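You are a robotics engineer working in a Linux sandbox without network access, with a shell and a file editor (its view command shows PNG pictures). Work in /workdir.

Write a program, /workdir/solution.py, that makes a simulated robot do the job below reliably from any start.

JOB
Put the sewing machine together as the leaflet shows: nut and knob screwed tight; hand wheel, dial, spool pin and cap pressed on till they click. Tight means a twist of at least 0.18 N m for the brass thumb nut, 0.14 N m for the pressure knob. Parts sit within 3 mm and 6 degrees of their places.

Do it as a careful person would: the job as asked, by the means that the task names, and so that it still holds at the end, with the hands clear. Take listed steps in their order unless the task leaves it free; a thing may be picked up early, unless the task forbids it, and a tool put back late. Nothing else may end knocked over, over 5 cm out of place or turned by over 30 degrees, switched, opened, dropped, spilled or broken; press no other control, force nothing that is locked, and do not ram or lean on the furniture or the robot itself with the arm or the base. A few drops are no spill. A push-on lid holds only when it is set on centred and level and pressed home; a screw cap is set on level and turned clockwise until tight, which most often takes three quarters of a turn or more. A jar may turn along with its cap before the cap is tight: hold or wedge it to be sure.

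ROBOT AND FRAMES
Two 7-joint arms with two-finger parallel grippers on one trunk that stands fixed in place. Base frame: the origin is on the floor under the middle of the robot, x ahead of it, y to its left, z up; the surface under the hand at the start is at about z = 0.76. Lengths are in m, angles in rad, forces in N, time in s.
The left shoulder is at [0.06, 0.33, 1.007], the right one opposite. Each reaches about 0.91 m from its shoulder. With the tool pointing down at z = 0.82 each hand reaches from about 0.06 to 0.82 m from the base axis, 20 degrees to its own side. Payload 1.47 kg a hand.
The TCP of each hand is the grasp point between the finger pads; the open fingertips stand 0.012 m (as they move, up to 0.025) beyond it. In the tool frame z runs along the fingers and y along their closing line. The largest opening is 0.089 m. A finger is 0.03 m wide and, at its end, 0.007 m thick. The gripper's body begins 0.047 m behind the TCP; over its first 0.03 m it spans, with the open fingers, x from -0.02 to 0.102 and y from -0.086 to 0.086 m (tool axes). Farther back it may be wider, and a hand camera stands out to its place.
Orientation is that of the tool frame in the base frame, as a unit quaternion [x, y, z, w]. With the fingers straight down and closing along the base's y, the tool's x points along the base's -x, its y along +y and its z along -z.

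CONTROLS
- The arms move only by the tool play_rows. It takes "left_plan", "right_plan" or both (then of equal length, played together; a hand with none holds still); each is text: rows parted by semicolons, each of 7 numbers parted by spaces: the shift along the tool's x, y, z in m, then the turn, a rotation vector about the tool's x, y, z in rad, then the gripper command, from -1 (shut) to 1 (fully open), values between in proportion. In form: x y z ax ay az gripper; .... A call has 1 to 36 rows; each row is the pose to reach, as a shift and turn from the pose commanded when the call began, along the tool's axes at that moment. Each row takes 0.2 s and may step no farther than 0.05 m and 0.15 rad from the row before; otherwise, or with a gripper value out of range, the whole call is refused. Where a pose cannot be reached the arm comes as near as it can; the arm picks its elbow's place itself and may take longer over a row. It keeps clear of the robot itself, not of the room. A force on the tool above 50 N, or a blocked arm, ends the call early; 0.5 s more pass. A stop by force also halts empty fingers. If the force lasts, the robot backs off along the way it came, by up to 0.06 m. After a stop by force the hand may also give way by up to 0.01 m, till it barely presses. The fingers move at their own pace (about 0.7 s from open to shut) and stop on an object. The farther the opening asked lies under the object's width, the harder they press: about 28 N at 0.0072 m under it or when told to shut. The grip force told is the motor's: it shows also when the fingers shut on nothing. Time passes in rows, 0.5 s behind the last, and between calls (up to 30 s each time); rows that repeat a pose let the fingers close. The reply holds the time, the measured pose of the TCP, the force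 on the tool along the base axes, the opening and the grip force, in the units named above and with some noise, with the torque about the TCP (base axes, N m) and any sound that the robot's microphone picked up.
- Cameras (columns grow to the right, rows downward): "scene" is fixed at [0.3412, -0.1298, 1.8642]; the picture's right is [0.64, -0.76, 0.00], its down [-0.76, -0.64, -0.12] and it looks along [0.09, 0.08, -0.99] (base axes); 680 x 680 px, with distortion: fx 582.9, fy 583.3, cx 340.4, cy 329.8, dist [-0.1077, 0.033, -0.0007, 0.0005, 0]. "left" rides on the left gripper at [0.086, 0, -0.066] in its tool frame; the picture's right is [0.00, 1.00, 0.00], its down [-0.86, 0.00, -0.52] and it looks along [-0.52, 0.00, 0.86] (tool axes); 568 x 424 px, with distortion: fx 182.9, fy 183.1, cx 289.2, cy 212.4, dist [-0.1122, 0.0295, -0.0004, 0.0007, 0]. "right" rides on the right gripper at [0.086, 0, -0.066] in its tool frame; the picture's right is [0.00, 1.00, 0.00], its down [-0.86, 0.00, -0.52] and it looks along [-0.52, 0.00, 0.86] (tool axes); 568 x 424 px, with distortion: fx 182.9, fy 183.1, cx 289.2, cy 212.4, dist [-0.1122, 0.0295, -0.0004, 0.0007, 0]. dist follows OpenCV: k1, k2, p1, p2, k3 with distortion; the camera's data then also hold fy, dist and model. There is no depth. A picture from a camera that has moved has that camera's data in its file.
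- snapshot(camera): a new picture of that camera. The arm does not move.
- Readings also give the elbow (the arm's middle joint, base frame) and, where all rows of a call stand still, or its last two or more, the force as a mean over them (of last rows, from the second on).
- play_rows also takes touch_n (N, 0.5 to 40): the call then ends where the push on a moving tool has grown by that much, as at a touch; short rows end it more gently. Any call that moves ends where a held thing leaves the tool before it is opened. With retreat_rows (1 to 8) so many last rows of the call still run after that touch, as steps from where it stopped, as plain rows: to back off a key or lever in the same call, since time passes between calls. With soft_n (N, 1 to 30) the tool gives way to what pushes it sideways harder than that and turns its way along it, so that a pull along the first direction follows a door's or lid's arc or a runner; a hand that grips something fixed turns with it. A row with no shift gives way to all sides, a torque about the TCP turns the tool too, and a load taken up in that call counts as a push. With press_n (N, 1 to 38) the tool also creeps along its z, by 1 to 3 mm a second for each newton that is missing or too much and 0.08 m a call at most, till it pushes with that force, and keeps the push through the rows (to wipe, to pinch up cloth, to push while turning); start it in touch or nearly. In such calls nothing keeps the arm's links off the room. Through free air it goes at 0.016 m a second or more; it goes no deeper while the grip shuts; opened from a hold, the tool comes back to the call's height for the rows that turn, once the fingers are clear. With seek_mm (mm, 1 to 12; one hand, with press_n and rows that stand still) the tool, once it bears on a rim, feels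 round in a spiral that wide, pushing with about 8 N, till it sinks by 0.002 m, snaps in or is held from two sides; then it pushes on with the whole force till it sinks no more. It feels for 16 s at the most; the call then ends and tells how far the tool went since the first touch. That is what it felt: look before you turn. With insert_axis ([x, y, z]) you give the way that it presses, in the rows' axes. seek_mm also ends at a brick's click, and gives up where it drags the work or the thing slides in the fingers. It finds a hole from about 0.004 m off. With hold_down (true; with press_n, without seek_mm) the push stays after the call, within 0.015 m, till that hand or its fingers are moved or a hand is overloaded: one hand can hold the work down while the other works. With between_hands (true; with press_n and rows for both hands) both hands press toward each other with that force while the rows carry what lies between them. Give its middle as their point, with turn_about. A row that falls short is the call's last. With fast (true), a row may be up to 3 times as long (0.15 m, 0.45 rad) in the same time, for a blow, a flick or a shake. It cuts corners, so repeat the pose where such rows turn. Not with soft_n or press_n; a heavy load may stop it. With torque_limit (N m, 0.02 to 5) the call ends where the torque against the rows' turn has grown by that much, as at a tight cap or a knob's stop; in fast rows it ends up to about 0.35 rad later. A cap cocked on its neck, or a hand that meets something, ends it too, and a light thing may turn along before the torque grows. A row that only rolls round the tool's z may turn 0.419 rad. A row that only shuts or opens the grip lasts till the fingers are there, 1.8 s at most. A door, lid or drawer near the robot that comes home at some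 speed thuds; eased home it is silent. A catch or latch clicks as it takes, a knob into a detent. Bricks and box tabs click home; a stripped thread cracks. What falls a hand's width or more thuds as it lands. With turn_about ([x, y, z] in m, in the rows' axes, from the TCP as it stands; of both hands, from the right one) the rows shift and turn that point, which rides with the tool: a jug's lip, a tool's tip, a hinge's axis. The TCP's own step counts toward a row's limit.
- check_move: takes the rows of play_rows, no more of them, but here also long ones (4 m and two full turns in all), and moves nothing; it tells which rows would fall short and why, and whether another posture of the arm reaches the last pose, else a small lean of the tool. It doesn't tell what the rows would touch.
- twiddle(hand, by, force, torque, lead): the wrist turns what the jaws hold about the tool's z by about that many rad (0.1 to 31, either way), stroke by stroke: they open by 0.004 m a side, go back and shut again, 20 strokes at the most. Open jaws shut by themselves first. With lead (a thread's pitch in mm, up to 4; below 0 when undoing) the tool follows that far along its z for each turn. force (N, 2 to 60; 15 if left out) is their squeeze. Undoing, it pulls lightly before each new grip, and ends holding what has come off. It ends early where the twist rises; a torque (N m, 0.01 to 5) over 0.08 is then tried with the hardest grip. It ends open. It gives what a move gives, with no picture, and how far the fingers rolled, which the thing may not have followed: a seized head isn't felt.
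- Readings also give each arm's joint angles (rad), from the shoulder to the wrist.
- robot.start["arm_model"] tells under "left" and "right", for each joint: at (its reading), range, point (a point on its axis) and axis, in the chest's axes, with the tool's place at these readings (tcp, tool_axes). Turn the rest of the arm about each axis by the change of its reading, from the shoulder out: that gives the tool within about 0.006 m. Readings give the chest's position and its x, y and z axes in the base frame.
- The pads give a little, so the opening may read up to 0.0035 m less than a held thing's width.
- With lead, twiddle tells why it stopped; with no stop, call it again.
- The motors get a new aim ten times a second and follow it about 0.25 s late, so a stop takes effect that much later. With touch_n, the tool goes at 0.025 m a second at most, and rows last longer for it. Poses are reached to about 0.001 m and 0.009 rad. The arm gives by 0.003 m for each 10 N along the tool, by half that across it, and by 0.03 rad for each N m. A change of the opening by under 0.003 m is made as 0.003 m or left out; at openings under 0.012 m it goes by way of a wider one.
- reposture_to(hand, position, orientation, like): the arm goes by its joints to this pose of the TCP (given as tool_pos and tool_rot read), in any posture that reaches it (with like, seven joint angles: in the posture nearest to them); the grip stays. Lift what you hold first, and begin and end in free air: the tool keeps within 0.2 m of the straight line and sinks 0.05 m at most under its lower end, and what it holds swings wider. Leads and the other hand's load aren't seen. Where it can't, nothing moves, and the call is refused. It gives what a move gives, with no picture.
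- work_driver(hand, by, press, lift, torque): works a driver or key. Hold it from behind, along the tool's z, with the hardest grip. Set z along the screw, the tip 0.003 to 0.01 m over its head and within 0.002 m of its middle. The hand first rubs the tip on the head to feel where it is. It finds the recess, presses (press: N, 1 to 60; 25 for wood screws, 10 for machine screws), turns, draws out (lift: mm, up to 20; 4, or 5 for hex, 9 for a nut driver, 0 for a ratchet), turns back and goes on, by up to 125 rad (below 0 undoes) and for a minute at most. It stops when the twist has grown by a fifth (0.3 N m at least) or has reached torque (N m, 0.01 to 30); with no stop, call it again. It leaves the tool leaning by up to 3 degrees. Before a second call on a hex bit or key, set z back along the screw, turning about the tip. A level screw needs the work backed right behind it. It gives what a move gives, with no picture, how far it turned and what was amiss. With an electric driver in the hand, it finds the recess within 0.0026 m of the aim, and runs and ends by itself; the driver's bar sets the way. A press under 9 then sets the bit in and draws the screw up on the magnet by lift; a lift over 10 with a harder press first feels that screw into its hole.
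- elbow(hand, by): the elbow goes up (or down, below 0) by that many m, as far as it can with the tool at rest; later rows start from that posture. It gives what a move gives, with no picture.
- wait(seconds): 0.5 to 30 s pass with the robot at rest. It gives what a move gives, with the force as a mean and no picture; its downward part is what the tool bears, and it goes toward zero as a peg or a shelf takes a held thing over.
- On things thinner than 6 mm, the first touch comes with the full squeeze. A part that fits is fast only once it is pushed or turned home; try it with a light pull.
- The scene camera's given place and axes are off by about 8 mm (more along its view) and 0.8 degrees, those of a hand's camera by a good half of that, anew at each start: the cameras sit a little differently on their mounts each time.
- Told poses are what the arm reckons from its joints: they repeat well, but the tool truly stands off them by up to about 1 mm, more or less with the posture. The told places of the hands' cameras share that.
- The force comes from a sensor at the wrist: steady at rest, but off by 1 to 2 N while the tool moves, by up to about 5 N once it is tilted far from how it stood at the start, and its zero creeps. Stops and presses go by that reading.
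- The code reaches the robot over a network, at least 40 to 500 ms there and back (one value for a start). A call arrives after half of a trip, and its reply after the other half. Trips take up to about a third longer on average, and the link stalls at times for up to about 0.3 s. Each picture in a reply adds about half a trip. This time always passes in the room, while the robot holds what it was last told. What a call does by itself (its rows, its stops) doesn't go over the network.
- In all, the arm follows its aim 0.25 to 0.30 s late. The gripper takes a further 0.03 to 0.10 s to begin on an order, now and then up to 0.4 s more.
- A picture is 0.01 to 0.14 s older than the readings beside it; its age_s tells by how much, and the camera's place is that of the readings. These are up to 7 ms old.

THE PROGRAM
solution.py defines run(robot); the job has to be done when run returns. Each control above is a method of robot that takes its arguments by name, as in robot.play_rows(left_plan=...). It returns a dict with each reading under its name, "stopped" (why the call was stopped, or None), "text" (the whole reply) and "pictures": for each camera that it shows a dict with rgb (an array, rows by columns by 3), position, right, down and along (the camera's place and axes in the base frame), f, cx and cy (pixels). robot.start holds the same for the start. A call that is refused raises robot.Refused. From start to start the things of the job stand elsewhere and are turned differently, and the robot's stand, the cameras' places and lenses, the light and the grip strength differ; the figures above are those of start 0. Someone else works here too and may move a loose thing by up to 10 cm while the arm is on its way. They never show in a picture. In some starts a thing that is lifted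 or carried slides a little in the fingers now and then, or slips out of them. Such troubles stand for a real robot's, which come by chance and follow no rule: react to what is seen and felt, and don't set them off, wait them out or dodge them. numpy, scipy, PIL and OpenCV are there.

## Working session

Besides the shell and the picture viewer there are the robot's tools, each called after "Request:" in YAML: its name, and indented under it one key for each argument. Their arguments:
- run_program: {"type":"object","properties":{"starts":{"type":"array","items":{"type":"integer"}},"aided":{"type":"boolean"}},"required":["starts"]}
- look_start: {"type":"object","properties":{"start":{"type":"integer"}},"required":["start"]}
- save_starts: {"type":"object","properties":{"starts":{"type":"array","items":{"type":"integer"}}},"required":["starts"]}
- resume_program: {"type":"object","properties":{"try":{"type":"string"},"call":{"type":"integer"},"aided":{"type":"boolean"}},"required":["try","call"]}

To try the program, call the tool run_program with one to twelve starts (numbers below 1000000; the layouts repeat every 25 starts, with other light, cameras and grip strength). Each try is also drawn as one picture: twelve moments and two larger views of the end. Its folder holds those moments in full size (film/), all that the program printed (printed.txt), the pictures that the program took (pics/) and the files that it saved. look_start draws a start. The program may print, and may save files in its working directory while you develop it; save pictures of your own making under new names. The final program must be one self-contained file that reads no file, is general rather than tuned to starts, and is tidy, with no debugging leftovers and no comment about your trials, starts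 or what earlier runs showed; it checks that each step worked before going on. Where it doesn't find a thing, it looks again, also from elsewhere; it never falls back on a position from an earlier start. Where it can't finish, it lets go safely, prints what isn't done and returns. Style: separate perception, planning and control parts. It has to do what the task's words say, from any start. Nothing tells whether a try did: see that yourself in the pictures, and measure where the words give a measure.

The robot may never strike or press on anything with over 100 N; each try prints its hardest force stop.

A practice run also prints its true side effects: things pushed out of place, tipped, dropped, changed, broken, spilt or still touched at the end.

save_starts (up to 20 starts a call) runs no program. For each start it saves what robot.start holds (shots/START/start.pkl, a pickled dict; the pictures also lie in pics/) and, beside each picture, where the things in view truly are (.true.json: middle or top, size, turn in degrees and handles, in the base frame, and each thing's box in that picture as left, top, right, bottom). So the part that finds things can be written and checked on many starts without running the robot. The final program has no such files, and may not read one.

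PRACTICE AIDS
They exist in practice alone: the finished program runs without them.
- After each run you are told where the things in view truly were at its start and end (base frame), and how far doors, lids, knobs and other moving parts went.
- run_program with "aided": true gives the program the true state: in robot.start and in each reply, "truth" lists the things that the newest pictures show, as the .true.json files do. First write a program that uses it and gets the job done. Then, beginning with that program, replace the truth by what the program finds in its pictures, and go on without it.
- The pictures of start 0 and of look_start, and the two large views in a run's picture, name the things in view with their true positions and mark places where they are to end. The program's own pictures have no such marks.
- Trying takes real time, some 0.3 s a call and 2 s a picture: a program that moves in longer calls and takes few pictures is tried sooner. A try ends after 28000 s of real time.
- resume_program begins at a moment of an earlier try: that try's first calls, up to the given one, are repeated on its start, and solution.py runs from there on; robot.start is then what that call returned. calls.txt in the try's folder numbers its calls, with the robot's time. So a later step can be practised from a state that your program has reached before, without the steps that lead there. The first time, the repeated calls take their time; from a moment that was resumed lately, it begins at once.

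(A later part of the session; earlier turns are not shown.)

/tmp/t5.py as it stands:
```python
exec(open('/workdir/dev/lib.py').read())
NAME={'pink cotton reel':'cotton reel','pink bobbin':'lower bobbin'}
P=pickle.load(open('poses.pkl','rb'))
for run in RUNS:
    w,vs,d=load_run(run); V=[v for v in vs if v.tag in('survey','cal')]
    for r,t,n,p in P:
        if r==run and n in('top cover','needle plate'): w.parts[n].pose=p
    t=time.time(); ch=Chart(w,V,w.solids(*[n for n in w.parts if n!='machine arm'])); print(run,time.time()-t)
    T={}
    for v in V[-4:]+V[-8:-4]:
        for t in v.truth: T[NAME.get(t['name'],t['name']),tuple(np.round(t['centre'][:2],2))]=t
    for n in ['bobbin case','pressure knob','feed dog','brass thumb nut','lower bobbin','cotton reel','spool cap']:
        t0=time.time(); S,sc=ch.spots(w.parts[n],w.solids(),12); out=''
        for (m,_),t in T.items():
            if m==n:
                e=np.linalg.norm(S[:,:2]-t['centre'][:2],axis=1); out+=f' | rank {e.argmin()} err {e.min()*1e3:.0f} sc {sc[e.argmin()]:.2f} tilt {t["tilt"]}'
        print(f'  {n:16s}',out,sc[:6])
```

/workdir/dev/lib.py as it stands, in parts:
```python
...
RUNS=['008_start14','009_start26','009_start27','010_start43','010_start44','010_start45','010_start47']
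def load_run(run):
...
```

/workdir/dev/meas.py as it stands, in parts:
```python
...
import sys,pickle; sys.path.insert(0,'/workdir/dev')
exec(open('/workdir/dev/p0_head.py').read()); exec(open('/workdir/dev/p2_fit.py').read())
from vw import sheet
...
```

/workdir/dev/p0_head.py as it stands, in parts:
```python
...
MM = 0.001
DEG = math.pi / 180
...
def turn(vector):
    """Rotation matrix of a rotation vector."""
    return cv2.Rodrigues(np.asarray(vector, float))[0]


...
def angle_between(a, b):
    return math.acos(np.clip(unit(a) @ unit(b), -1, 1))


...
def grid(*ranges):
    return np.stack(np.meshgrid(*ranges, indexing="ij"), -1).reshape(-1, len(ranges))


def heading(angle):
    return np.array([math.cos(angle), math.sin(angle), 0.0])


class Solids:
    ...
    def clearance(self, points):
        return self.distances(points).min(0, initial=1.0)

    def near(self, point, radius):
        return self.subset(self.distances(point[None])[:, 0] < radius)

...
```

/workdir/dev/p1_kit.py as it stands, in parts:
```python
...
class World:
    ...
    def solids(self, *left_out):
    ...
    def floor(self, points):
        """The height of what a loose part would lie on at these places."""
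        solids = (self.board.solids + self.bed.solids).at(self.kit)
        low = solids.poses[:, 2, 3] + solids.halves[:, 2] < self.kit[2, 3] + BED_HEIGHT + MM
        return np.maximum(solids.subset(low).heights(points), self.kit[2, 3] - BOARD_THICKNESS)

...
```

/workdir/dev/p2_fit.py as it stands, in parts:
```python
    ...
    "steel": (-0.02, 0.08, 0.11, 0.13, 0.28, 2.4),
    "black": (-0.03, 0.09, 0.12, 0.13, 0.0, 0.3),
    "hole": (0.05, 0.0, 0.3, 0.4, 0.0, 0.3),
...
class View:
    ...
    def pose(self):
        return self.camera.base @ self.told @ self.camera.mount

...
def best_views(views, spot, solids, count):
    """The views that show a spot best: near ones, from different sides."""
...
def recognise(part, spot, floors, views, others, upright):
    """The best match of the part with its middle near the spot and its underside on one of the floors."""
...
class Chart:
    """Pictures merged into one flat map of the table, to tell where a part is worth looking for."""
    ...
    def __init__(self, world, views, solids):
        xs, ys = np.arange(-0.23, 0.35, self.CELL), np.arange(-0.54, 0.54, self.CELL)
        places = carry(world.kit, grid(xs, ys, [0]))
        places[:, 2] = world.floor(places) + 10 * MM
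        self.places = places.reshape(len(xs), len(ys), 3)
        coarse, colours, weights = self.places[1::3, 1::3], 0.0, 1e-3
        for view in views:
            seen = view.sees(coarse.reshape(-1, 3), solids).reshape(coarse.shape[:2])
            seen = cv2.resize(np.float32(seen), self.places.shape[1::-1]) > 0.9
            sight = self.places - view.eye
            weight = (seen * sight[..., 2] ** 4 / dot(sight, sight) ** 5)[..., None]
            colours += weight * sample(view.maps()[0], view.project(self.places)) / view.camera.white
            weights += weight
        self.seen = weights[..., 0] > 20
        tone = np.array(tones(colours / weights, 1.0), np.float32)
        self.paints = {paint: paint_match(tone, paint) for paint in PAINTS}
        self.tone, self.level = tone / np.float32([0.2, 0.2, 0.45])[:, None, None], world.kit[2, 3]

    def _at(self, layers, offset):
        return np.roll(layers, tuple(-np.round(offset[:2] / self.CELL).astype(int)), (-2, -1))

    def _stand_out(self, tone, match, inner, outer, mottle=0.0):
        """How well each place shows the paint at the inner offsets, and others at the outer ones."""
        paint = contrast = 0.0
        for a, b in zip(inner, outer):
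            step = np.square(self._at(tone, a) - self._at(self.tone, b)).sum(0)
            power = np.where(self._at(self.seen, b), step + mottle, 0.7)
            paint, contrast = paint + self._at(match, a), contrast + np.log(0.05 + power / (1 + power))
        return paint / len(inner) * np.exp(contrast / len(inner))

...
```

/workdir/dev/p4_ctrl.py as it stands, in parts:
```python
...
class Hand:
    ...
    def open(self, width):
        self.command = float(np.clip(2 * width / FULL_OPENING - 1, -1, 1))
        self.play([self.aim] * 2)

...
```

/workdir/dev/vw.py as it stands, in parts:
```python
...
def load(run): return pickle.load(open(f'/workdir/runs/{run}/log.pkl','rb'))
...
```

View /tmp/a.png

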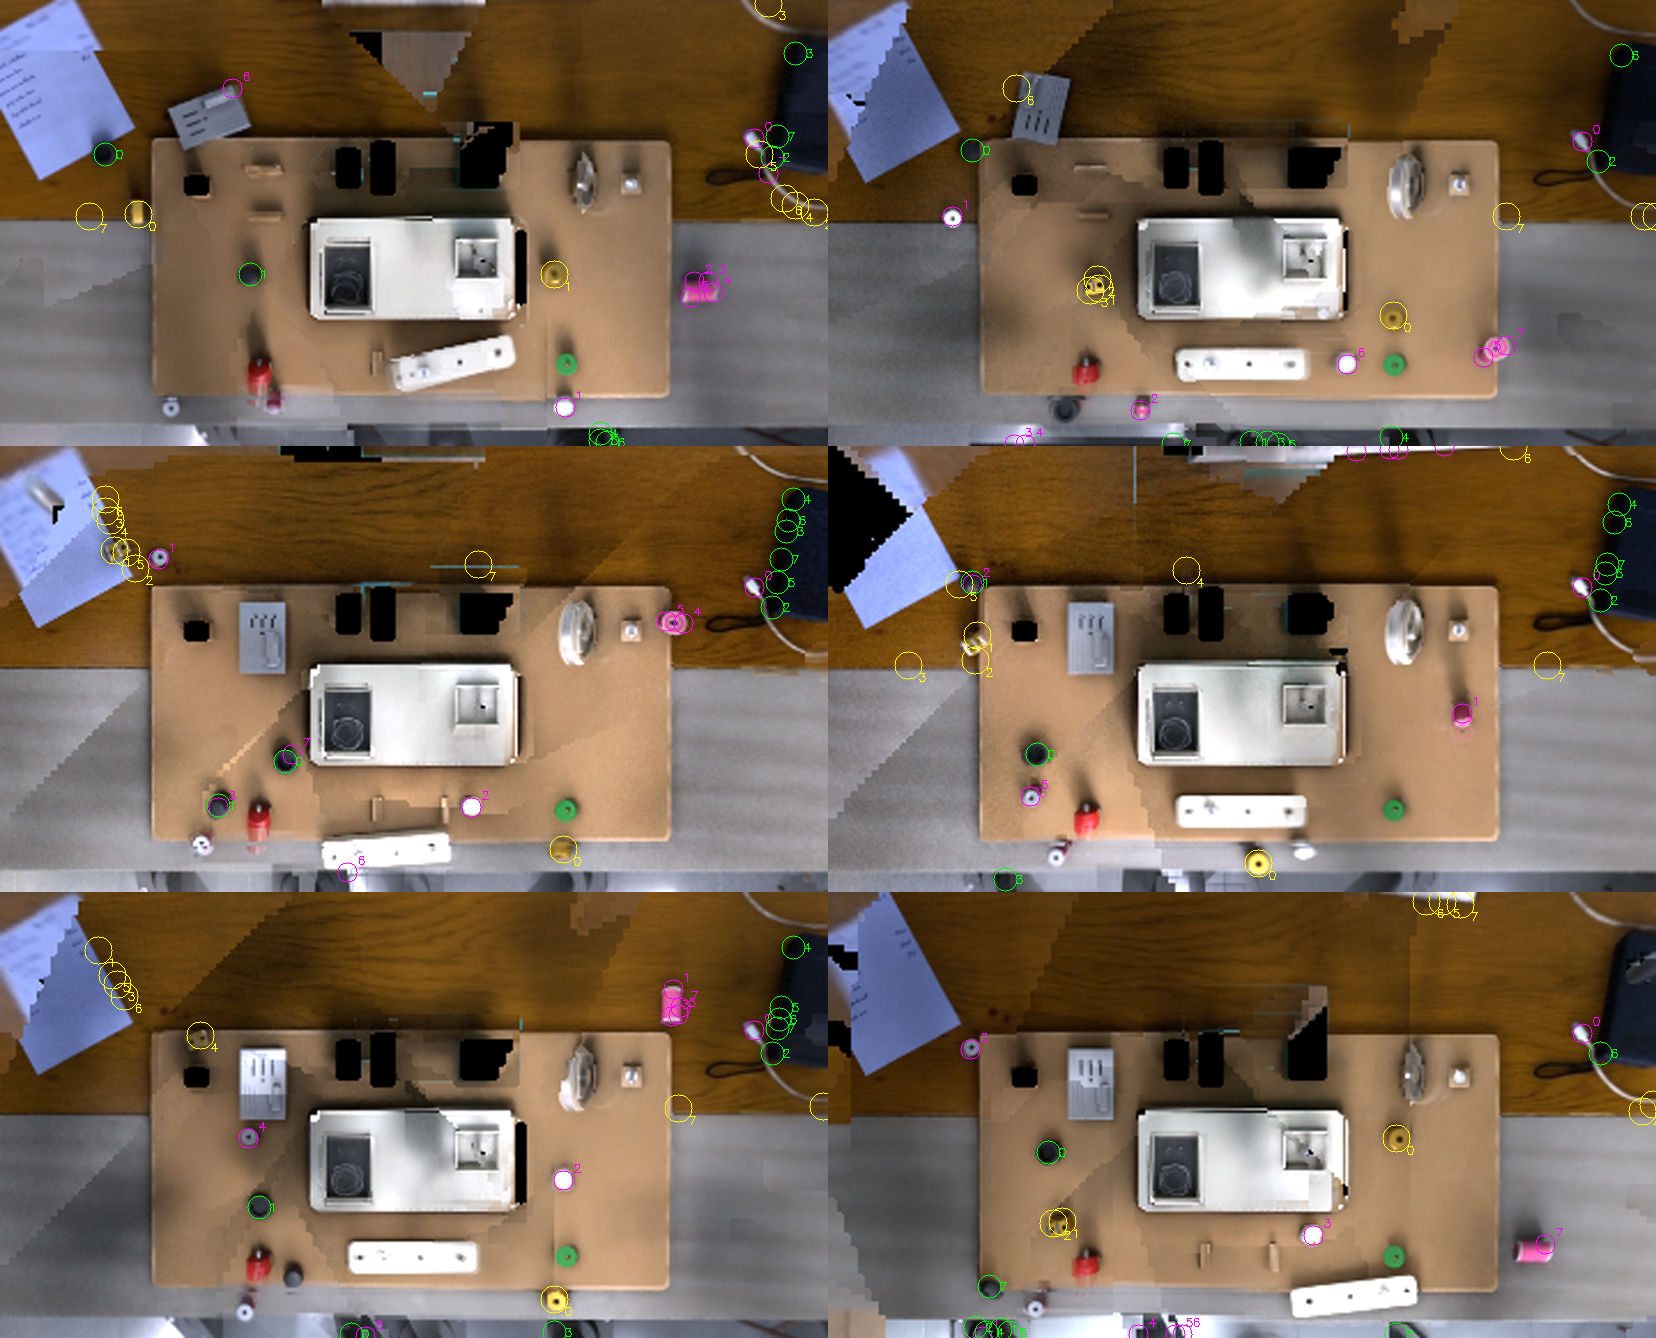

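```bash
cd /workdir/dev; python - <<'EOF'
s=open('p2_fit.py').read()
s=s[:s.index('    def _stand_out')]+'''    def _contrast(self, inside, outside, inner, outer):
        """For each pair of offsets and each place, how unlike the two are there (0 to 1)."""
        power = np.array([np.where(self._at(self.seen, b), np.square(self._at(inside, a) - self._at(outside, b)).sum(0), 0.7)
                          for a, b in zip(inner, outer)])
        return power / (1 + power)

    def _small(self, part, match, rays):
        def blurred(layers):
            return ndimage.gaussian_filter(layers, 4 * MM / self.CELL, axes=(-2, -1))
        tone = blurred(self.tone)
        mottle = np.sqrt(np.maximum(blurred(np.square(self.tone)) - np.square(tone), 0).sum(0, keepdims=True))
        features = np.r_[tone, 1.5 * mottle]
        contrast = self._contrast(features, features, 0 * rays, (part.radius + 8 * MM) * rays)
        across = np.maximum(*np.split(contrast, 2)).min(0)
        return blurred(np.sqrt(across * contrast.mean(0)) * np.sqrt(blurred(match)))

    def _large(self, part, match, rays):
        half = np.ptp(part.hull, axis=0) / 2 * [1, 1, 0]
        rim = rays / np.abs(rays).max(1, keepdims=True)
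        scores = []
        for yaw in np.arange(0, 180, 7.5) * DEG:
            inner, outer = ((rim * half + np.trunc(rim * 1.01) * step) @ turn(Z * yaw) for step in (-6 * MM, 6 * MM))
            contrast = np.exp(np.log(0.05 + self._contrast(self.tone, self.tone, inner, outer)).mean(0))
            scores.append(contrast * np.mean([self._at(match, offset) for offset in inner], 0))
        return np.max(scores, 0)

    def spots(self, part, known, count):
        """The likeliest places of the part's middle, away from the known solids."""
        areas, paints = part.shape.skin[:, 6], part.shape.paints
        match = self.seen * np.max([self.paints[paint] for paint in set(paints)
                                    if areas[paints == paint].sum() > 0.25 * areas.sum()], 0)
        rays = np.array([heading(angle) for angle in np.arange(16) * math.pi / 8])
        score = (self._small if part.round or part.radius < 0.04 else self._large)(part, match, rays) * self.likely
        peaks = (score == ndimage.maximum_filter(score, round(1.6 * part.radius / self.CELL))) & (score > 0.1)
        spots, scores = self.places[peaks], score[peaks]
        scores[known.clearance(spots) < 4 * MM] = 0
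        order = np.argsort(-scores)[:min(count, (scores > 0).sum())]
        return spots[order], scores[order]
'''
s=s.replace('''        self.tone, self.level = tone / np.float32([0.2, 0.2, 0.45])[:, None, None], world.kit[2, 3]
''','''        self.tone = tone / np.float32([0.2, 0.2, 0.45])[:, None, None]
        outside = np.maximum(np.abs(grid(xs, ys)) - [0.17, 0.34], 0).max(1)
        on_bed = places[:, 2] > world.kit[2, 3] + 0.025
        self.likely = (1 / (1 + (outside / 0.15) ** 2) - 0.3 * on_bed).reshape(self.seen.shape) * (xs > -0.21)[:, None]
''')
s=s.replace("np.arange(-0.23, 0.35, self.CELL)","np.arange(-0.24, 0.35, self.CELL)")
s=s.replace('"black": (-0.03, 0.09, 0.12, 0.13, 0.0, 0.3)','"black": (-0.03, 0.09, 0.12, 0.13, 0.0, 0.33)')
open('p2_fit.py','w').write(s)
EOF
export OMP_NUM_THREADS=1; python /tmp/t5.py
```

```text
008_start14 2.3530309200286865
  bobbin case       | rank 1 err 5 sc 0.81 tilt 1 [0.84 0.81 0.61 0.59 0.57 0.57]
  pressure knob     | rank 0 err 2 sc 0.83 tilt 0 [0.83 0.81 0.61 0.58 0.57 0.56]
  feed dog          | rank 1 err 7 sc 0.80 tilt 90 [0.82 0.8  0.65 0.59 0.53 0.52]
  brass thumb nut   | rank 0 err 5 sc 0.80 tilt 0 [0.8  0.79 0.65 0.59 0.55 0.52]
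  lower bobbin      | rank 1 err 4 sc 0.78 tilt 38 | rank 7 err 2 sc 0.58 tilt 0 [0.86 0.78 0.77 0.7  0.62 0.62]
  cotton reel       | rank 0 err 5 sc 0.90 tilt 90 [0.9  0.3  0.27 0.21 0.2  0.2 ]
  spool cap         | rank 0 err 5 sc 0.76 tilt 29 [0.76 0.66 0.61 0.56 0.55 0.54]
009_start26 2.313192844390869
  bobbin case       | rank 1 err 1 sc 0.76 tilt 0 [0.88 0.76 0.59 0.56 0.54 0.49]
  pressure knob     | rank 0 err 4 sc 0.88 tilt 23 [0.88 0.73 0.57 0.56 0.53 0.48]
  feed dog          | rank 2 err 3 sc 0.71 tilt 0 [0.86 0.75 0.71 0.68 0.61 0.58]
  brass thumb nut   | rank 0 err 2 sc 0.84 tilt 0 [0.84 0.74 0.7  0.66 0.6  0.57]
  lower bobbin      | rank 0 err 2 sc 0.82 tilt 0 | rank 1 err 6 sc 0.81 tilt 90 [0.82 0.81 0.78 0.7  0.67 0.61]
  cotton reel       | rank 0 err 4 sc 0.77 tilt 0 [0.77 0.69 0.28 0.26 0.24 0.24]
  spool cap         | rank 1 err 2 sc 0.78 tilt 0 [0.8  0.78 0.59 0.58 0.58 0.57]
009_start27 2.2943880558013916
  bobbin case       | rank 0 err 3 sc 0.90 tilt 0 [0.9  0.83 0.64 0.52 0.51 0.51]
  pressure knob     | rank 1 err 2 sc 0.82 tilt 0 [0.89 0.82 0.64 0.51 0.51 0.49]
  feed dog          | rank 4 err 3 sc 0.61 tilt 0 [0.87 0.65 0.62 0.61 0.61 0.6 ]
  brass thumb nut   | rank 0 err 2 sc 0.86 tilt 51 [0.86 0.65 0.6  0.6  0.6  0.59]
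  lower bobbin      | rank 0 err 2 sc 0.83 tilt 0 | rank 7 err 3 sc 0.62 tilt 0 [0.83 0.8  0.8  0.77 0.7  0.7 ]
  cotton reel       | rank 0 err 2 sc 0.78 tilt 0 [0.78 0.42 0.3  0.29 0.26 0.26]
  spool cap         | rank 0 err 2 sc 0.79 tilt 0 [0.79 0.75 0.63 0.6  0.59 0.58]
010_start43 2.3108086585998535
  bobbin case       | rank 0 err 3 sc 0.94 tilt 39 [0.94 0.8  0.6  0.59 0.53 0.52]
  pressure knob     | rank 1 err 3 sc 0.79 tilt 0 [0.93 0.79 0.59 0.58 0.52 0.52]
  feed dog          | rank 4 err 4 sc 0.60 tilt 24 [0.86 0.67 0.62 0.61 0.6  0.6 ]
  brass thumb nut   | rank 0 err 2 sc 0.85 tilt 0 [0.85 0.67 0.63 0.58 0.58 0.57]
  lower bobbin      | rank 1 err 5 sc 0.81 tilt 90 | rank 3 err 2 sc 0.76 tilt 0 [0.84 0.81 0.79 0.76 0.76 0.66]
  cotton reel       | rank 0 err 3 sc 0.88 tilt 0 [0.88 0.67 0.45 0.29 0.25 0.24]
  spool cap         | rank 0 err 1 sc 0.78 tilt 0 [0.78 0.71 0.66 0.58 0.56 0.55]
010_start44 2.079077959060669
  bobbin case       | rank 0 err 1 sc 0.91 tilt 0 [0.91 0.82 0.61 0.6  0.58 0.55]
  pressure knob     | rank 1 err 1 sc 0.82 tilt 90 [0.9  0.82 0.6  0.59 0.57 0.54]
  feed dog          | rank 2 err 11 sc 0.60 tilt 24 [0.89 0.65 0.6  0.59 0.58 0.55]
  brass thumb nut   | rank 0 err 3 sc 0.89 tilt 0 [0.89 0.63 0.59 0.59 0.57 0.54]
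  lower bobbin      | rank 2 err 2 sc 0.77 tilt 0 | rank 5 err 8 sc 0.65 tilt 0 [0.85 0.78 0.77 0.69 0.67 0.65]
  cotton reel       | rank 0 err 3 sc 0.86 tilt 0 [0.86 0.49 0.44 0.3  0.25 0.23]
  spool cap         | rank 1 err 6 sc 0.70 tilt 39 [0.72 0.7  0.67 0.61 0.61 0.6 ]
010_start45 2.0614781379699707
  bobbin case       | rank 0 err 2 sc 0.87 tilt 0 [0.87 0.67 0.64 0.53 0.51 0.5 ]
  pressure knob     | rank 2 err 5 sc 0.63 tilt 0 [0.85 0.66 0.63 0.53 0.5  0.5 ]
  feed dog          | rank 3 err 2 sc 0.59 tilt 0 [0.88 0.73 0.59 0.59 0.59 0.58]
  brass thumb nut   | rank 0 err 1 sc 0.87 tilt 16 [0.87 0.72 0.58 0.58 0.57 0.56]
  lower bobbin      | rank 6 err 8 sc 0.61 tilt 0 | rank 3 err 1 sc 0.72 tilt 0 [0.89 0.78 0.78 0.72 0.7  0.67]
  cotton reel       | rank 0 err 1 sc 0.92 tilt 90 [0.92 0.4  0.36 0.29 0.27 0.24]
  spool cap         | rank 0 err 2 sc 0.78 tilt 0 [0.78 0.68 0.65 0.65 0.6  0.59]
010_start47 2.2019941806793213
  bobbin case       | rank 0 err 1 sc 0.91 tilt 0 [0.91 0.73 0.62 0.61 0.58 0.57]
  pressure knob     | rank 1 err 6 sc 0.70 tilt 0 [0.9  0.7  0.61 0.6  0.57 0.57]
  feed dog          | rank 1 err 3 sc 0.70 tilt 0 [0.85 0.7  0.67 0.63 0.54 0.54]
  brass thumb nut   | rank 0 err 2 sc 0.83 tilt 0 [0.83 0.67 0.66 0.62 0.53 0.52]
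  lower bobbin      | rank 9 err 11 sc 0.58 tilt 0 | rank 0 err 1 sc 0.85 tilt 0 [0.85 0.84 0.81 0.63 0.62 0.62]
  cotton reel       | rank 0 err 1 sc 0.88 tilt 90 [0.88 0.35 0.32 0.28 0.24 0.23]
  spool cap         | rank 0 err 4 sc 0.80 tilt 0 [0.8  0.8  0.6  0.57 0.56 0.53]
```

```bash
cd /workdir/dev; cat > /tmp/t7.py <<'EOF'
exec(open('/workdir/dev/lib.py').read())
NAME={'pink cotton reel':'cotton reel','pink bobbin':'lower bobbin'}
P=pickle.load(open('poses.pkl','rb'))
for run in RUNS[int(sys.argv[1])::2]:
    w,vs,d=load_run(run); V=[v for v in vs if v.tag in('survey','cal')]
    for r,t,n,p in P:
        if r==run and n in('top cover','needle plate'): w.parts[n].pose=p
    ch=Chart(w,V,w.solids(*[n for n in w.parts if n!='machine arm']))
    T={}
    for v in V[-4:]+V[-8:-4]:
        for t in v.truth: T[NAME.get(t['name'],t['name']),tuple(np.round(t['centre'][:2],2))]=t
    for n in ['bobbin case','pressure knob','feed dog','brass thumb nut','lower bobbin','cotton reel','spool cap']:
        part=w.parts[n]; S,sc=ch.spots(part,w.solids(),10 if 'lower' in n else 5 if 'dog' in n else 3)
        for s,c in zip(S,sc):
            who=[(m,t['tilt']) for (m,_),t in T.items() if np.linalg.norm(s[:2]-t['centre'][:2])<.015]
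            others=w.solids().near(s,.3); B=best_views(V,s,others,4)
            if not B: print('noview'); continue
            fl=np.unique(np.round(w.floor(s+grid(*[[-part.radius,0,part.radius]]*2,[0])),3)); fl=np.arange(fl[0],fl[-1]+.002,.003)
            a=recognise(part,s,fl,B,others,True); b=recognise(part,s,fl,B,others,False); m=max(a,b,key=lambda m:m.evidence)
            print(f'{n:16s}','TRUE ' if who and who[0][0]==n else 'false','%.2f'%(m.edges*m.paint),run[9:],'up %.2f %.2f %4.0f'%(a.edges,a.paint,a.evidence),'any %.2f %.2f %4.0f'%(b.edges,b.paint,b.evidence),'sc %.2f'%c,'len %3.0f'%m.length,'tilt %3.0f'%(angle_between(m.pose[:3,2],Z)/DEG),who,flush=True)
EOF
export OMP_NUM_THREADS=1; python /tmp/t7.py 0 > /tmp/o0.txt & python /tmp/t7.py 1 > /tmp/o1.txt; wait; cat /tmp/o0.txt /tmp/o1.txt | sort -r | awk '{k=substr($0,1,22); c[k]++; if (k ~ /TRUE/ || c[k]<=5) print}'
```

```text
spool cap        false 0.33 26 up 0.50 0.56   63 any 0.53 0.63   74 sc 0.80 len 410 tilt 173 [('lower bobbin', 0)]
spool cap        false 0.32 47 up 0.60 0.52   58 any 0.56 0.55   53 sc 0.80 len 244 tilt   1 [('lower bobbin', 0)]
spool cap        false 0.30 45 up 0.32 0.86   41 any 0.34 0.87   44 sc 0.68 len 404 tilt  12 []
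spool cap        false 0.29 45 up 0.54 0.53  100 any 0.54 0.52   97 sc 0.65 len 525 tilt   3 [('lower bobbin', 0)]
spool cap        false 0.28 44 up 0.55 0.51   86 any 0.46 0.57   60 sc 0.72 len 466 tilt   2 [('lower bobbin', 0)]
spool cap        TRUE  0.71 45 up 0.79 0.88  265 any 0.79 0.89  267 sc 0.78 len 535 tilt   0 [('spool cap', 0)]
spool cap        TRUE  0.70 44 up 0.40 0.95   64 any 0.75 0.94  206 sc 0.70 len 411 tilt  38 [('spool cap', 39)]
spool cap        TRUE  0.67 27 up 0.78 0.86  255 any 0.78 0.86  266 sc 0.79 len 532 tilt   1 [('spool cap', 0)]
spool cap        TRUE  0.66 47 up 0.74 0.90  267 any 0.73 0.90  266 sc 0.80 len 482 tilt   1 [('spool cap', 0)]
spool cap        TRUE  0.66 14 up 0.70 0.94  176 any 0.70 0.95  175 sc 0.76 len 406 tilt  27 [('spool cap', 29)]
spool cap        TRUE  0.63 43 up 0.72 0.88  199 any 0.72 0.88  199 sc 0.78 len 450 tilt   1 [('spool cap', 0)]
spool cap        TRUE  0.61 26 up 0.74 0.83  182 any 0.47 0.82   81 sc 0.78 len 383 tilt   0 [('spool cap', 0)]
pressure knob    false 0.47 44 up 0.56 0.83  108 any 0.50 0.79   78 sc 0.90 len 349 tilt   8 [('bobbin case', 0)]
pressure knob    false 0.47 14 up 0.52 0.91   48 any 0.50 0.92   46 sc 0.81 len 171 tilt  17 [('bobbin case', 1)]
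pressure knob    false 0.42 47 up 0.45 0.92  117 any 0.40 0.87   78 sc 0.90 len 510 tilt  14 [('bobbin case', 0)]
pressure knob    false 0.39 43 up 0.40 0.82   36 any 0.42 0.92   50 sc 0.93 len 325 tilt  52 [('bobbin case', 39)]
pressure knob    false 0.37 27 up 0.40 0.92  189 any 0.39 0.91  183 sc 0.89 len 727 tilt   5 [('bobbin case', 0)]
pressure knob    TRUE  0.50 44 up 0.44 0.71   40 any 0.66 0.75   96 sc 0.82 len 265 tilt  88 [('pressure knob', 90)]
pressure knob    TRUE  0.50 26 up 0.49 0.84   60 any 0.57 0.89   82 sc 0.88 len 278 tilt   9 [('pressure knob', 23)]
pressure knob    TRUE  0.49 27 up 0.76 0.63  368 any 0.76 0.64  371 sc 0.82 len 832 tilt   1 [('pressure knob', 0)]
pressure knob    TRUE  0.47 47 up 0.61 0.76  118 any 0.61 0.76  120 sc 0.70 len 381 tilt   3 [('pressure knob', 0)]
pressure knob    TRUE  0.45 43 up 0.61 0.73  320 any 0.61 0.73  326 sc 0.79 len 870 tilt   0 [('pressure knob', 0)]
pressure knob    TRUE  0.43 14 up 0.60 0.72  173 any 0.60 0.73  174 sc 0.83 len 544 tilt   2 [('pressure knob', 0)]
pressure knob    TRUE  0.32 45 up 0.73 0.43  238 any 0.74 0.43  244 sc 0.63 len 693 tilt   1 [('pressure knob', 0)]
lower bobbin     false 0.42 14 up 0.29 0.80    1 any 0.54 0.77   15 sc 0.70 len  63 tilt  15 []
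lower bobbin     false 0.39 43 up 0.61 0.63   92 any 0.61 0.64   91 sc 0.79 len 337 tilt   1 [('spool cap', 0)]
lower bobbin     false 0.39 27 up 0.45 0.13   -2 any 0.50 0.78   35 sc 0.80 len 221 tilt  92 [('cotton reel', 0)]
lower bobbin     false 0.37 45 up 0.57 0.66   88 any 0.57 0.66   88 sc 0.78 len 393 tilt   0 [('spool cap', 0)]
lower bobbin     false 0.36 27 up 0.57 0.63   88 any 0.58 0.63   89 sc 0.80 len 374 tilt   0 [('spool cap', 0)]
lower bobbin     TRUE  0.78 47 up 0.88 0.89  122 any 0.88 0.89  123 sc 0.85 len 208 tilt   2 [('lower bobbin', 0)]
lower bobbin     TRUE  0.73 27 up 0.83 0.87  207 any 0.83 0.88  207 sc 0.62 len 370 tilt   1 [('lower bobbin', 0)]
lower bobbin     TRUE  0.73 27 up 0.81 0.89  163 any 0.81 0.90  163 sc 0.83 len 319 tilt   1 [('lower bobbin', 0)]
lower bobbin     TRUE  0.71 47 up 0.81 0.87  202 any 0.81 0.87  203 sc 0.58 len 383 tilt   2 [('lower bobbin', 0)]
lower bobbin     TRUE  0.71 44 up 0.80 0.89  195 any 0.80 0.89  194 sc 0.77 len 345 tilt   2 [('lower bobbin', 0)]
lower bobbin     TRUE  0.67 45 up 0.79 0.86  220 any 0.78 0.86  220 sc 0.72 len 402 tilt   1 [('lower bobbin', 0)]
lower bobbin     TRUE  0.65 44 up 0.76 0.85  166 any 0.76 0.85  167 sc 0.65 len 341 tilt   2 [('lower bobbin', 0)]
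lower bobbin     TRUE  0.65 43 up 0.71 0.90  200 any 0.71 0.91  200 sc 0.76 len 428 tilt   2 [('lower bobbin', 0)]
lower bobbin     TRUE  0.64 45 up 0.76 0.85  195 any 0.76 0.84  196 sc 0.61 len 418 tilt   2 [('lower bobbin', 0)]
lower bobbin     TRUE  0.64 26 up 0.77 0.83  151 any 0.77 0.83  151 sc 0.82 len 322 tilt   1 [('lower bobbin', 0)]
lower bobbin     TRUE  0.55 14 up 0.29 0.30  -52 any 0.67 0.82  145 sc 0.78 len 411 tilt  38 [('lower bobbin', 38)]
lower bobbin     TRUE  0.54 14 up 0.65 0.84   75 any 0.65 0.83   76 sc 0.58 len 213 tilt   2 [('lower bobbin', 0)]
lower bobbin     TRUE  0.42 43 up 0.37 0.22  -29 any 0.60 0.71   92 sc 0.81 len 295 tilt  87 [('lower bobbin', 90)]
lower bobbin     TRUE  0.36 26 up 0.41 0.21  -17 any 0.57 0.63   75 sc 0.81 len 299 tilt  92 [('lower bobbin', 90)]
feed dog         false 0.33 27 up 0.33 0.42  -21 any 0.48 0.68   52 sc 0.87 len 319 tilt  50 [('brass thumb nut', 51)]
feed dog         false 0.26 43 up 0.35 0.53   -5 any 0.39 0.65   31 sc 0.86 len 449 tilt 174 [('brass thumb nut', 0)]
feed dog         false 0.26 14 up 0.34 0.51  -17 any 0.36 0.74   20 sc 0.82 len 590 tilt 176 [('brass thumb nut', 0)]
feed dog         false 0.25 45 up 0.33 0.48  -22 any 0.36 0.69   18 sc 0.88 len 449 tilt 171 [('brass thumb nut', 16)]
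feed dog         false 0.24 26 up 0.29 0.52  -47 any 0.31 0.75    3 sc 0.86 len 540 tilt 174 [('brass thumb nut', 0)]
feed dog         TRUE  0.57 26 up 0.70 0.82  429 any 0.70 0.82  428 sc 0.71 len 912 tilt   1 [('feed dog', 0)]
feed dog         TRUE  0.48 44 up 0.44 0.57   30 any 0.61 0.79  117 sc 0.60 len 394 tilt  23 [('feed dog', 24)]
feed dog         TRUE  0.46 27 up 0.71 0.64  127 any 0.71 0.65  127 sc 0.61 len 356 tilt   0 [('feed dog', 0)]
feed dog         TRUE  0.44 43 up 0.60 0.73   88 any 0.60 0.74   88 sc 0.60 len 314 tilt  23 [('feed dog', 24)]
feed dog         TRUE  0.41 45 up 0.64 0.64  144 any 0.64 0.64  144 sc 0.59 len 481 tilt   2 [('feed dog', 0)]
feed dog         TRUE  0.35 47 up 0.62 0.56  236 any 0.63 0.50  210 sc 0.70 len 877 tilt   1 [('feed dog', 0)]
feed dog         TRUE  0.26 14 up 0.34 0.44  -16 any 0.45 0.58   30 sc 0.80 len 350 tilt  91 [('feed dog', 90)]
cotton reel      false 0.07 43 up 0.24 0.18 -143 any 0.33 0.21  -73 sc 0.67 len 346 tilt  97 [('lower bobbin', 90)]
cotton reel      false 0.07 26 up 0.19 0.25 -173 any 0.30 0.25  -83 sc 0.69 len 460 tilt  94 [('lower bobbin', 90)]
cotton reel      false 0.05 14 up 0.18 0.11  -84 any 0.40 0.12  -29 sc 0.30 len 180 tilt  94 []
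cotton reel      false 0.04 45 up 0.13 0.11 -309 any 0.31 0.13 -127 sc 0.36 len 400 tilt 101 [('lower bobbin', 0)]
cotton reel      false 0.04 44 up 0.23 0.17 -175 any 0.29 0.15 -124 sc 0.49 len 620 tilt  66 [('lower bobbin', 0)]
cotton reel      TRUE  0.64 47 up 0.16 0.58  -99 any 0.70 0.91  278 sc 0.88 len 643 tilt  91 [('cotton reel', 90)]
cotton reel      TRUE  0.63 43 up 0.71 0.89  283 any 0.72 0.88  285 sc 0.88 len 612 tilt   2 [('cotton reel', 0)]
cotton reel      TRUE  0.62 27 up 0.69 0.90  180 any 0.69 0.91  178 sc 0.78 len 425 tilt   8 [('cotton reel', 0)]
cotton reel      TRUE  0.58 45 up 0.25 0.69  -39 any 0.64 0.91  192 sc 0.92 len 490 tilt  92 [('cotton reel', 90)]
cotton reel      TRUE  0.57 26 up 0.67 0.85  210 any 0.67 0.85  210 sc 0.77 len 533 tilt   5 [('cotton reel', 0)]
cotton reel      TRUE  0.53 14 up 0.18 0.57  -85 any 0.59 0.89  156 sc 0.90 len 420 tilt  92 [('cotton reel', 90)]
cotton reel      TRUE  0.51 44 up 0.63 0.81  193 any 0.63 0.82  193 sc 0.86 len 550 tilt   3 [('cotton reel', 0)]
brass thumb nut  false 0.24 44 up 0.35 0.52   -7 any 0.42 0.57   23 sc 0.59 len 459 tilt  19 [('feed dog', 24)]
brass thumb nut  false 0.23 45 up 0.24 0.66  -14 any 0.33 0.70    1 sc 0.72 len 276 tilt  93 []
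brass thumb nut  false 0.21 14 up 0.32 0.68   -7 any 0.34 0.62   -2 sc 0.79 len 265 tilt  38 [('feed dog', 90)]
brass thumb nut  false 0.19 26 up 0.28 0.58  -19 any 0.32 0.58   -4 sc 0.70 len 620 tilt  67 [('feed dog', 0)]
brass thumb nut  false 0.19 14 up 0.22 0.54  -34 any 0.31 0.62  -10 sc 0.65 len 297 tilt  70 []
brass thumb nut  TRUE  0.62 26 up 0.75 0.83  238 any 0.75 0.83  239 sc 0.84 len 523 tilt   2 [('brass thumb nut', 0)]
brass thumb nut  TRUE  0.58 44 up 0.69 0.83  279 any 0.69 0.84  284 sc 0.89 len 674 tilt   3 [('brass thumb nut', 0)]
brass thumb nut  TRUE  0.57 45 up 0.77 0.74  185 any 0.77 0.75  185 sc 0.87 len 397 tilt  14 [('brass thumb nut', 16)]
brass thumb nut  TRUE  0.57 14 up 0.68 0.84  186 any 0.68 0.83  187 sc 0.80 len 492 tilt   2 [('brass thumb nut', 0)]
brass thumb nut  TRUE  0.54 47 up 0.66 0.81  188 any 0.66 0.81  188 sc 0.83 len 522 tilt   2 [('brass thumb nut', 0)]
brass thumb nut  TRUE  0.54 43 up 0.71 0.76  172 any 0.71 0.76  173 sc 0.85 len 421 tilt   3 [('brass thumb nut', 0)]
brass thumb nut  TRUE  0.53 27 up 0.38 0.62   17 any 0.65 0.81  116 sc 0.86 len 328 tilt  51 [('brass thumb nut', 51)]
bobbin case      false 0.34 26 up 0.41 0.42    5 any 0.50 0.69   43 sc 0.88 len 182 tilt 156 [('pressure knob', 23)]
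bobbin case      false 0.23 44 up 0.39 0.36   -5 any 0.39 0.58   17 sc 0.82 len 235 tilt 157 [('pressure knob', 90)]
bobbin case      false 0.23 14 up 0.31 0.37  -72 any 0.37 0.63   41 sc 0.84 len 439 tilt 163 [('pressure knob', 0)]
bobbin case      false 0.22 47 up 0.35 0.51  -16 any 0.36 0.63   15 sc 0.73 len 322 tilt 156 [('pressure knob', 0)]
bobbin case      false 0.21 45 up 0.18 0.81  -58 any 0.24 0.88   18 sc 0.67 len 301 tilt 110 []
bobbin case      TRUE  0.71 27 up 0.81 0.87  501 any 0.82 0.87  503 sc 0.90 len 886 tilt   2 [('bobbin case', 0)]
bobbin case      TRUE  0.68 26 up 0.77 0.87  326 any 0.77 0.87  328 sc 0.76 len 728 tilt   1 [('bobbin case', 0)]
bobbin case      TRUE  0.59 14 up 0.71 0.83   96 any 0.71 0.83   97 sc 0.81 len 250 tilt   2 [('bobbin case', 1)]
bobbin case      TRUE  0.57 45 up 0.68 0.84  385 any 0.68 0.84  391 sc 0.87 len 1025 tilt   1 [('bobbin case', 0)]
bobbin case      TRUE  0.57 43 up 0.46 0.67   44 any 0.64 0.89  124 sc 0.94 len 386 tilt  39 [('bobbin case', 39)]
bobbin case      TRUE  0.56 47 up 0.75 0.75  313 any 0.71 0.82  256 sc 0.91 len 746 tilt   2 [('bobbin case', 0)]
bobbin case      TRUE  0.42 44 up 0.65 0.64  158 any 0.65 0.61  156 sc 0.91 len 525 tilt   4 [('bobbin case', 0)]
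```

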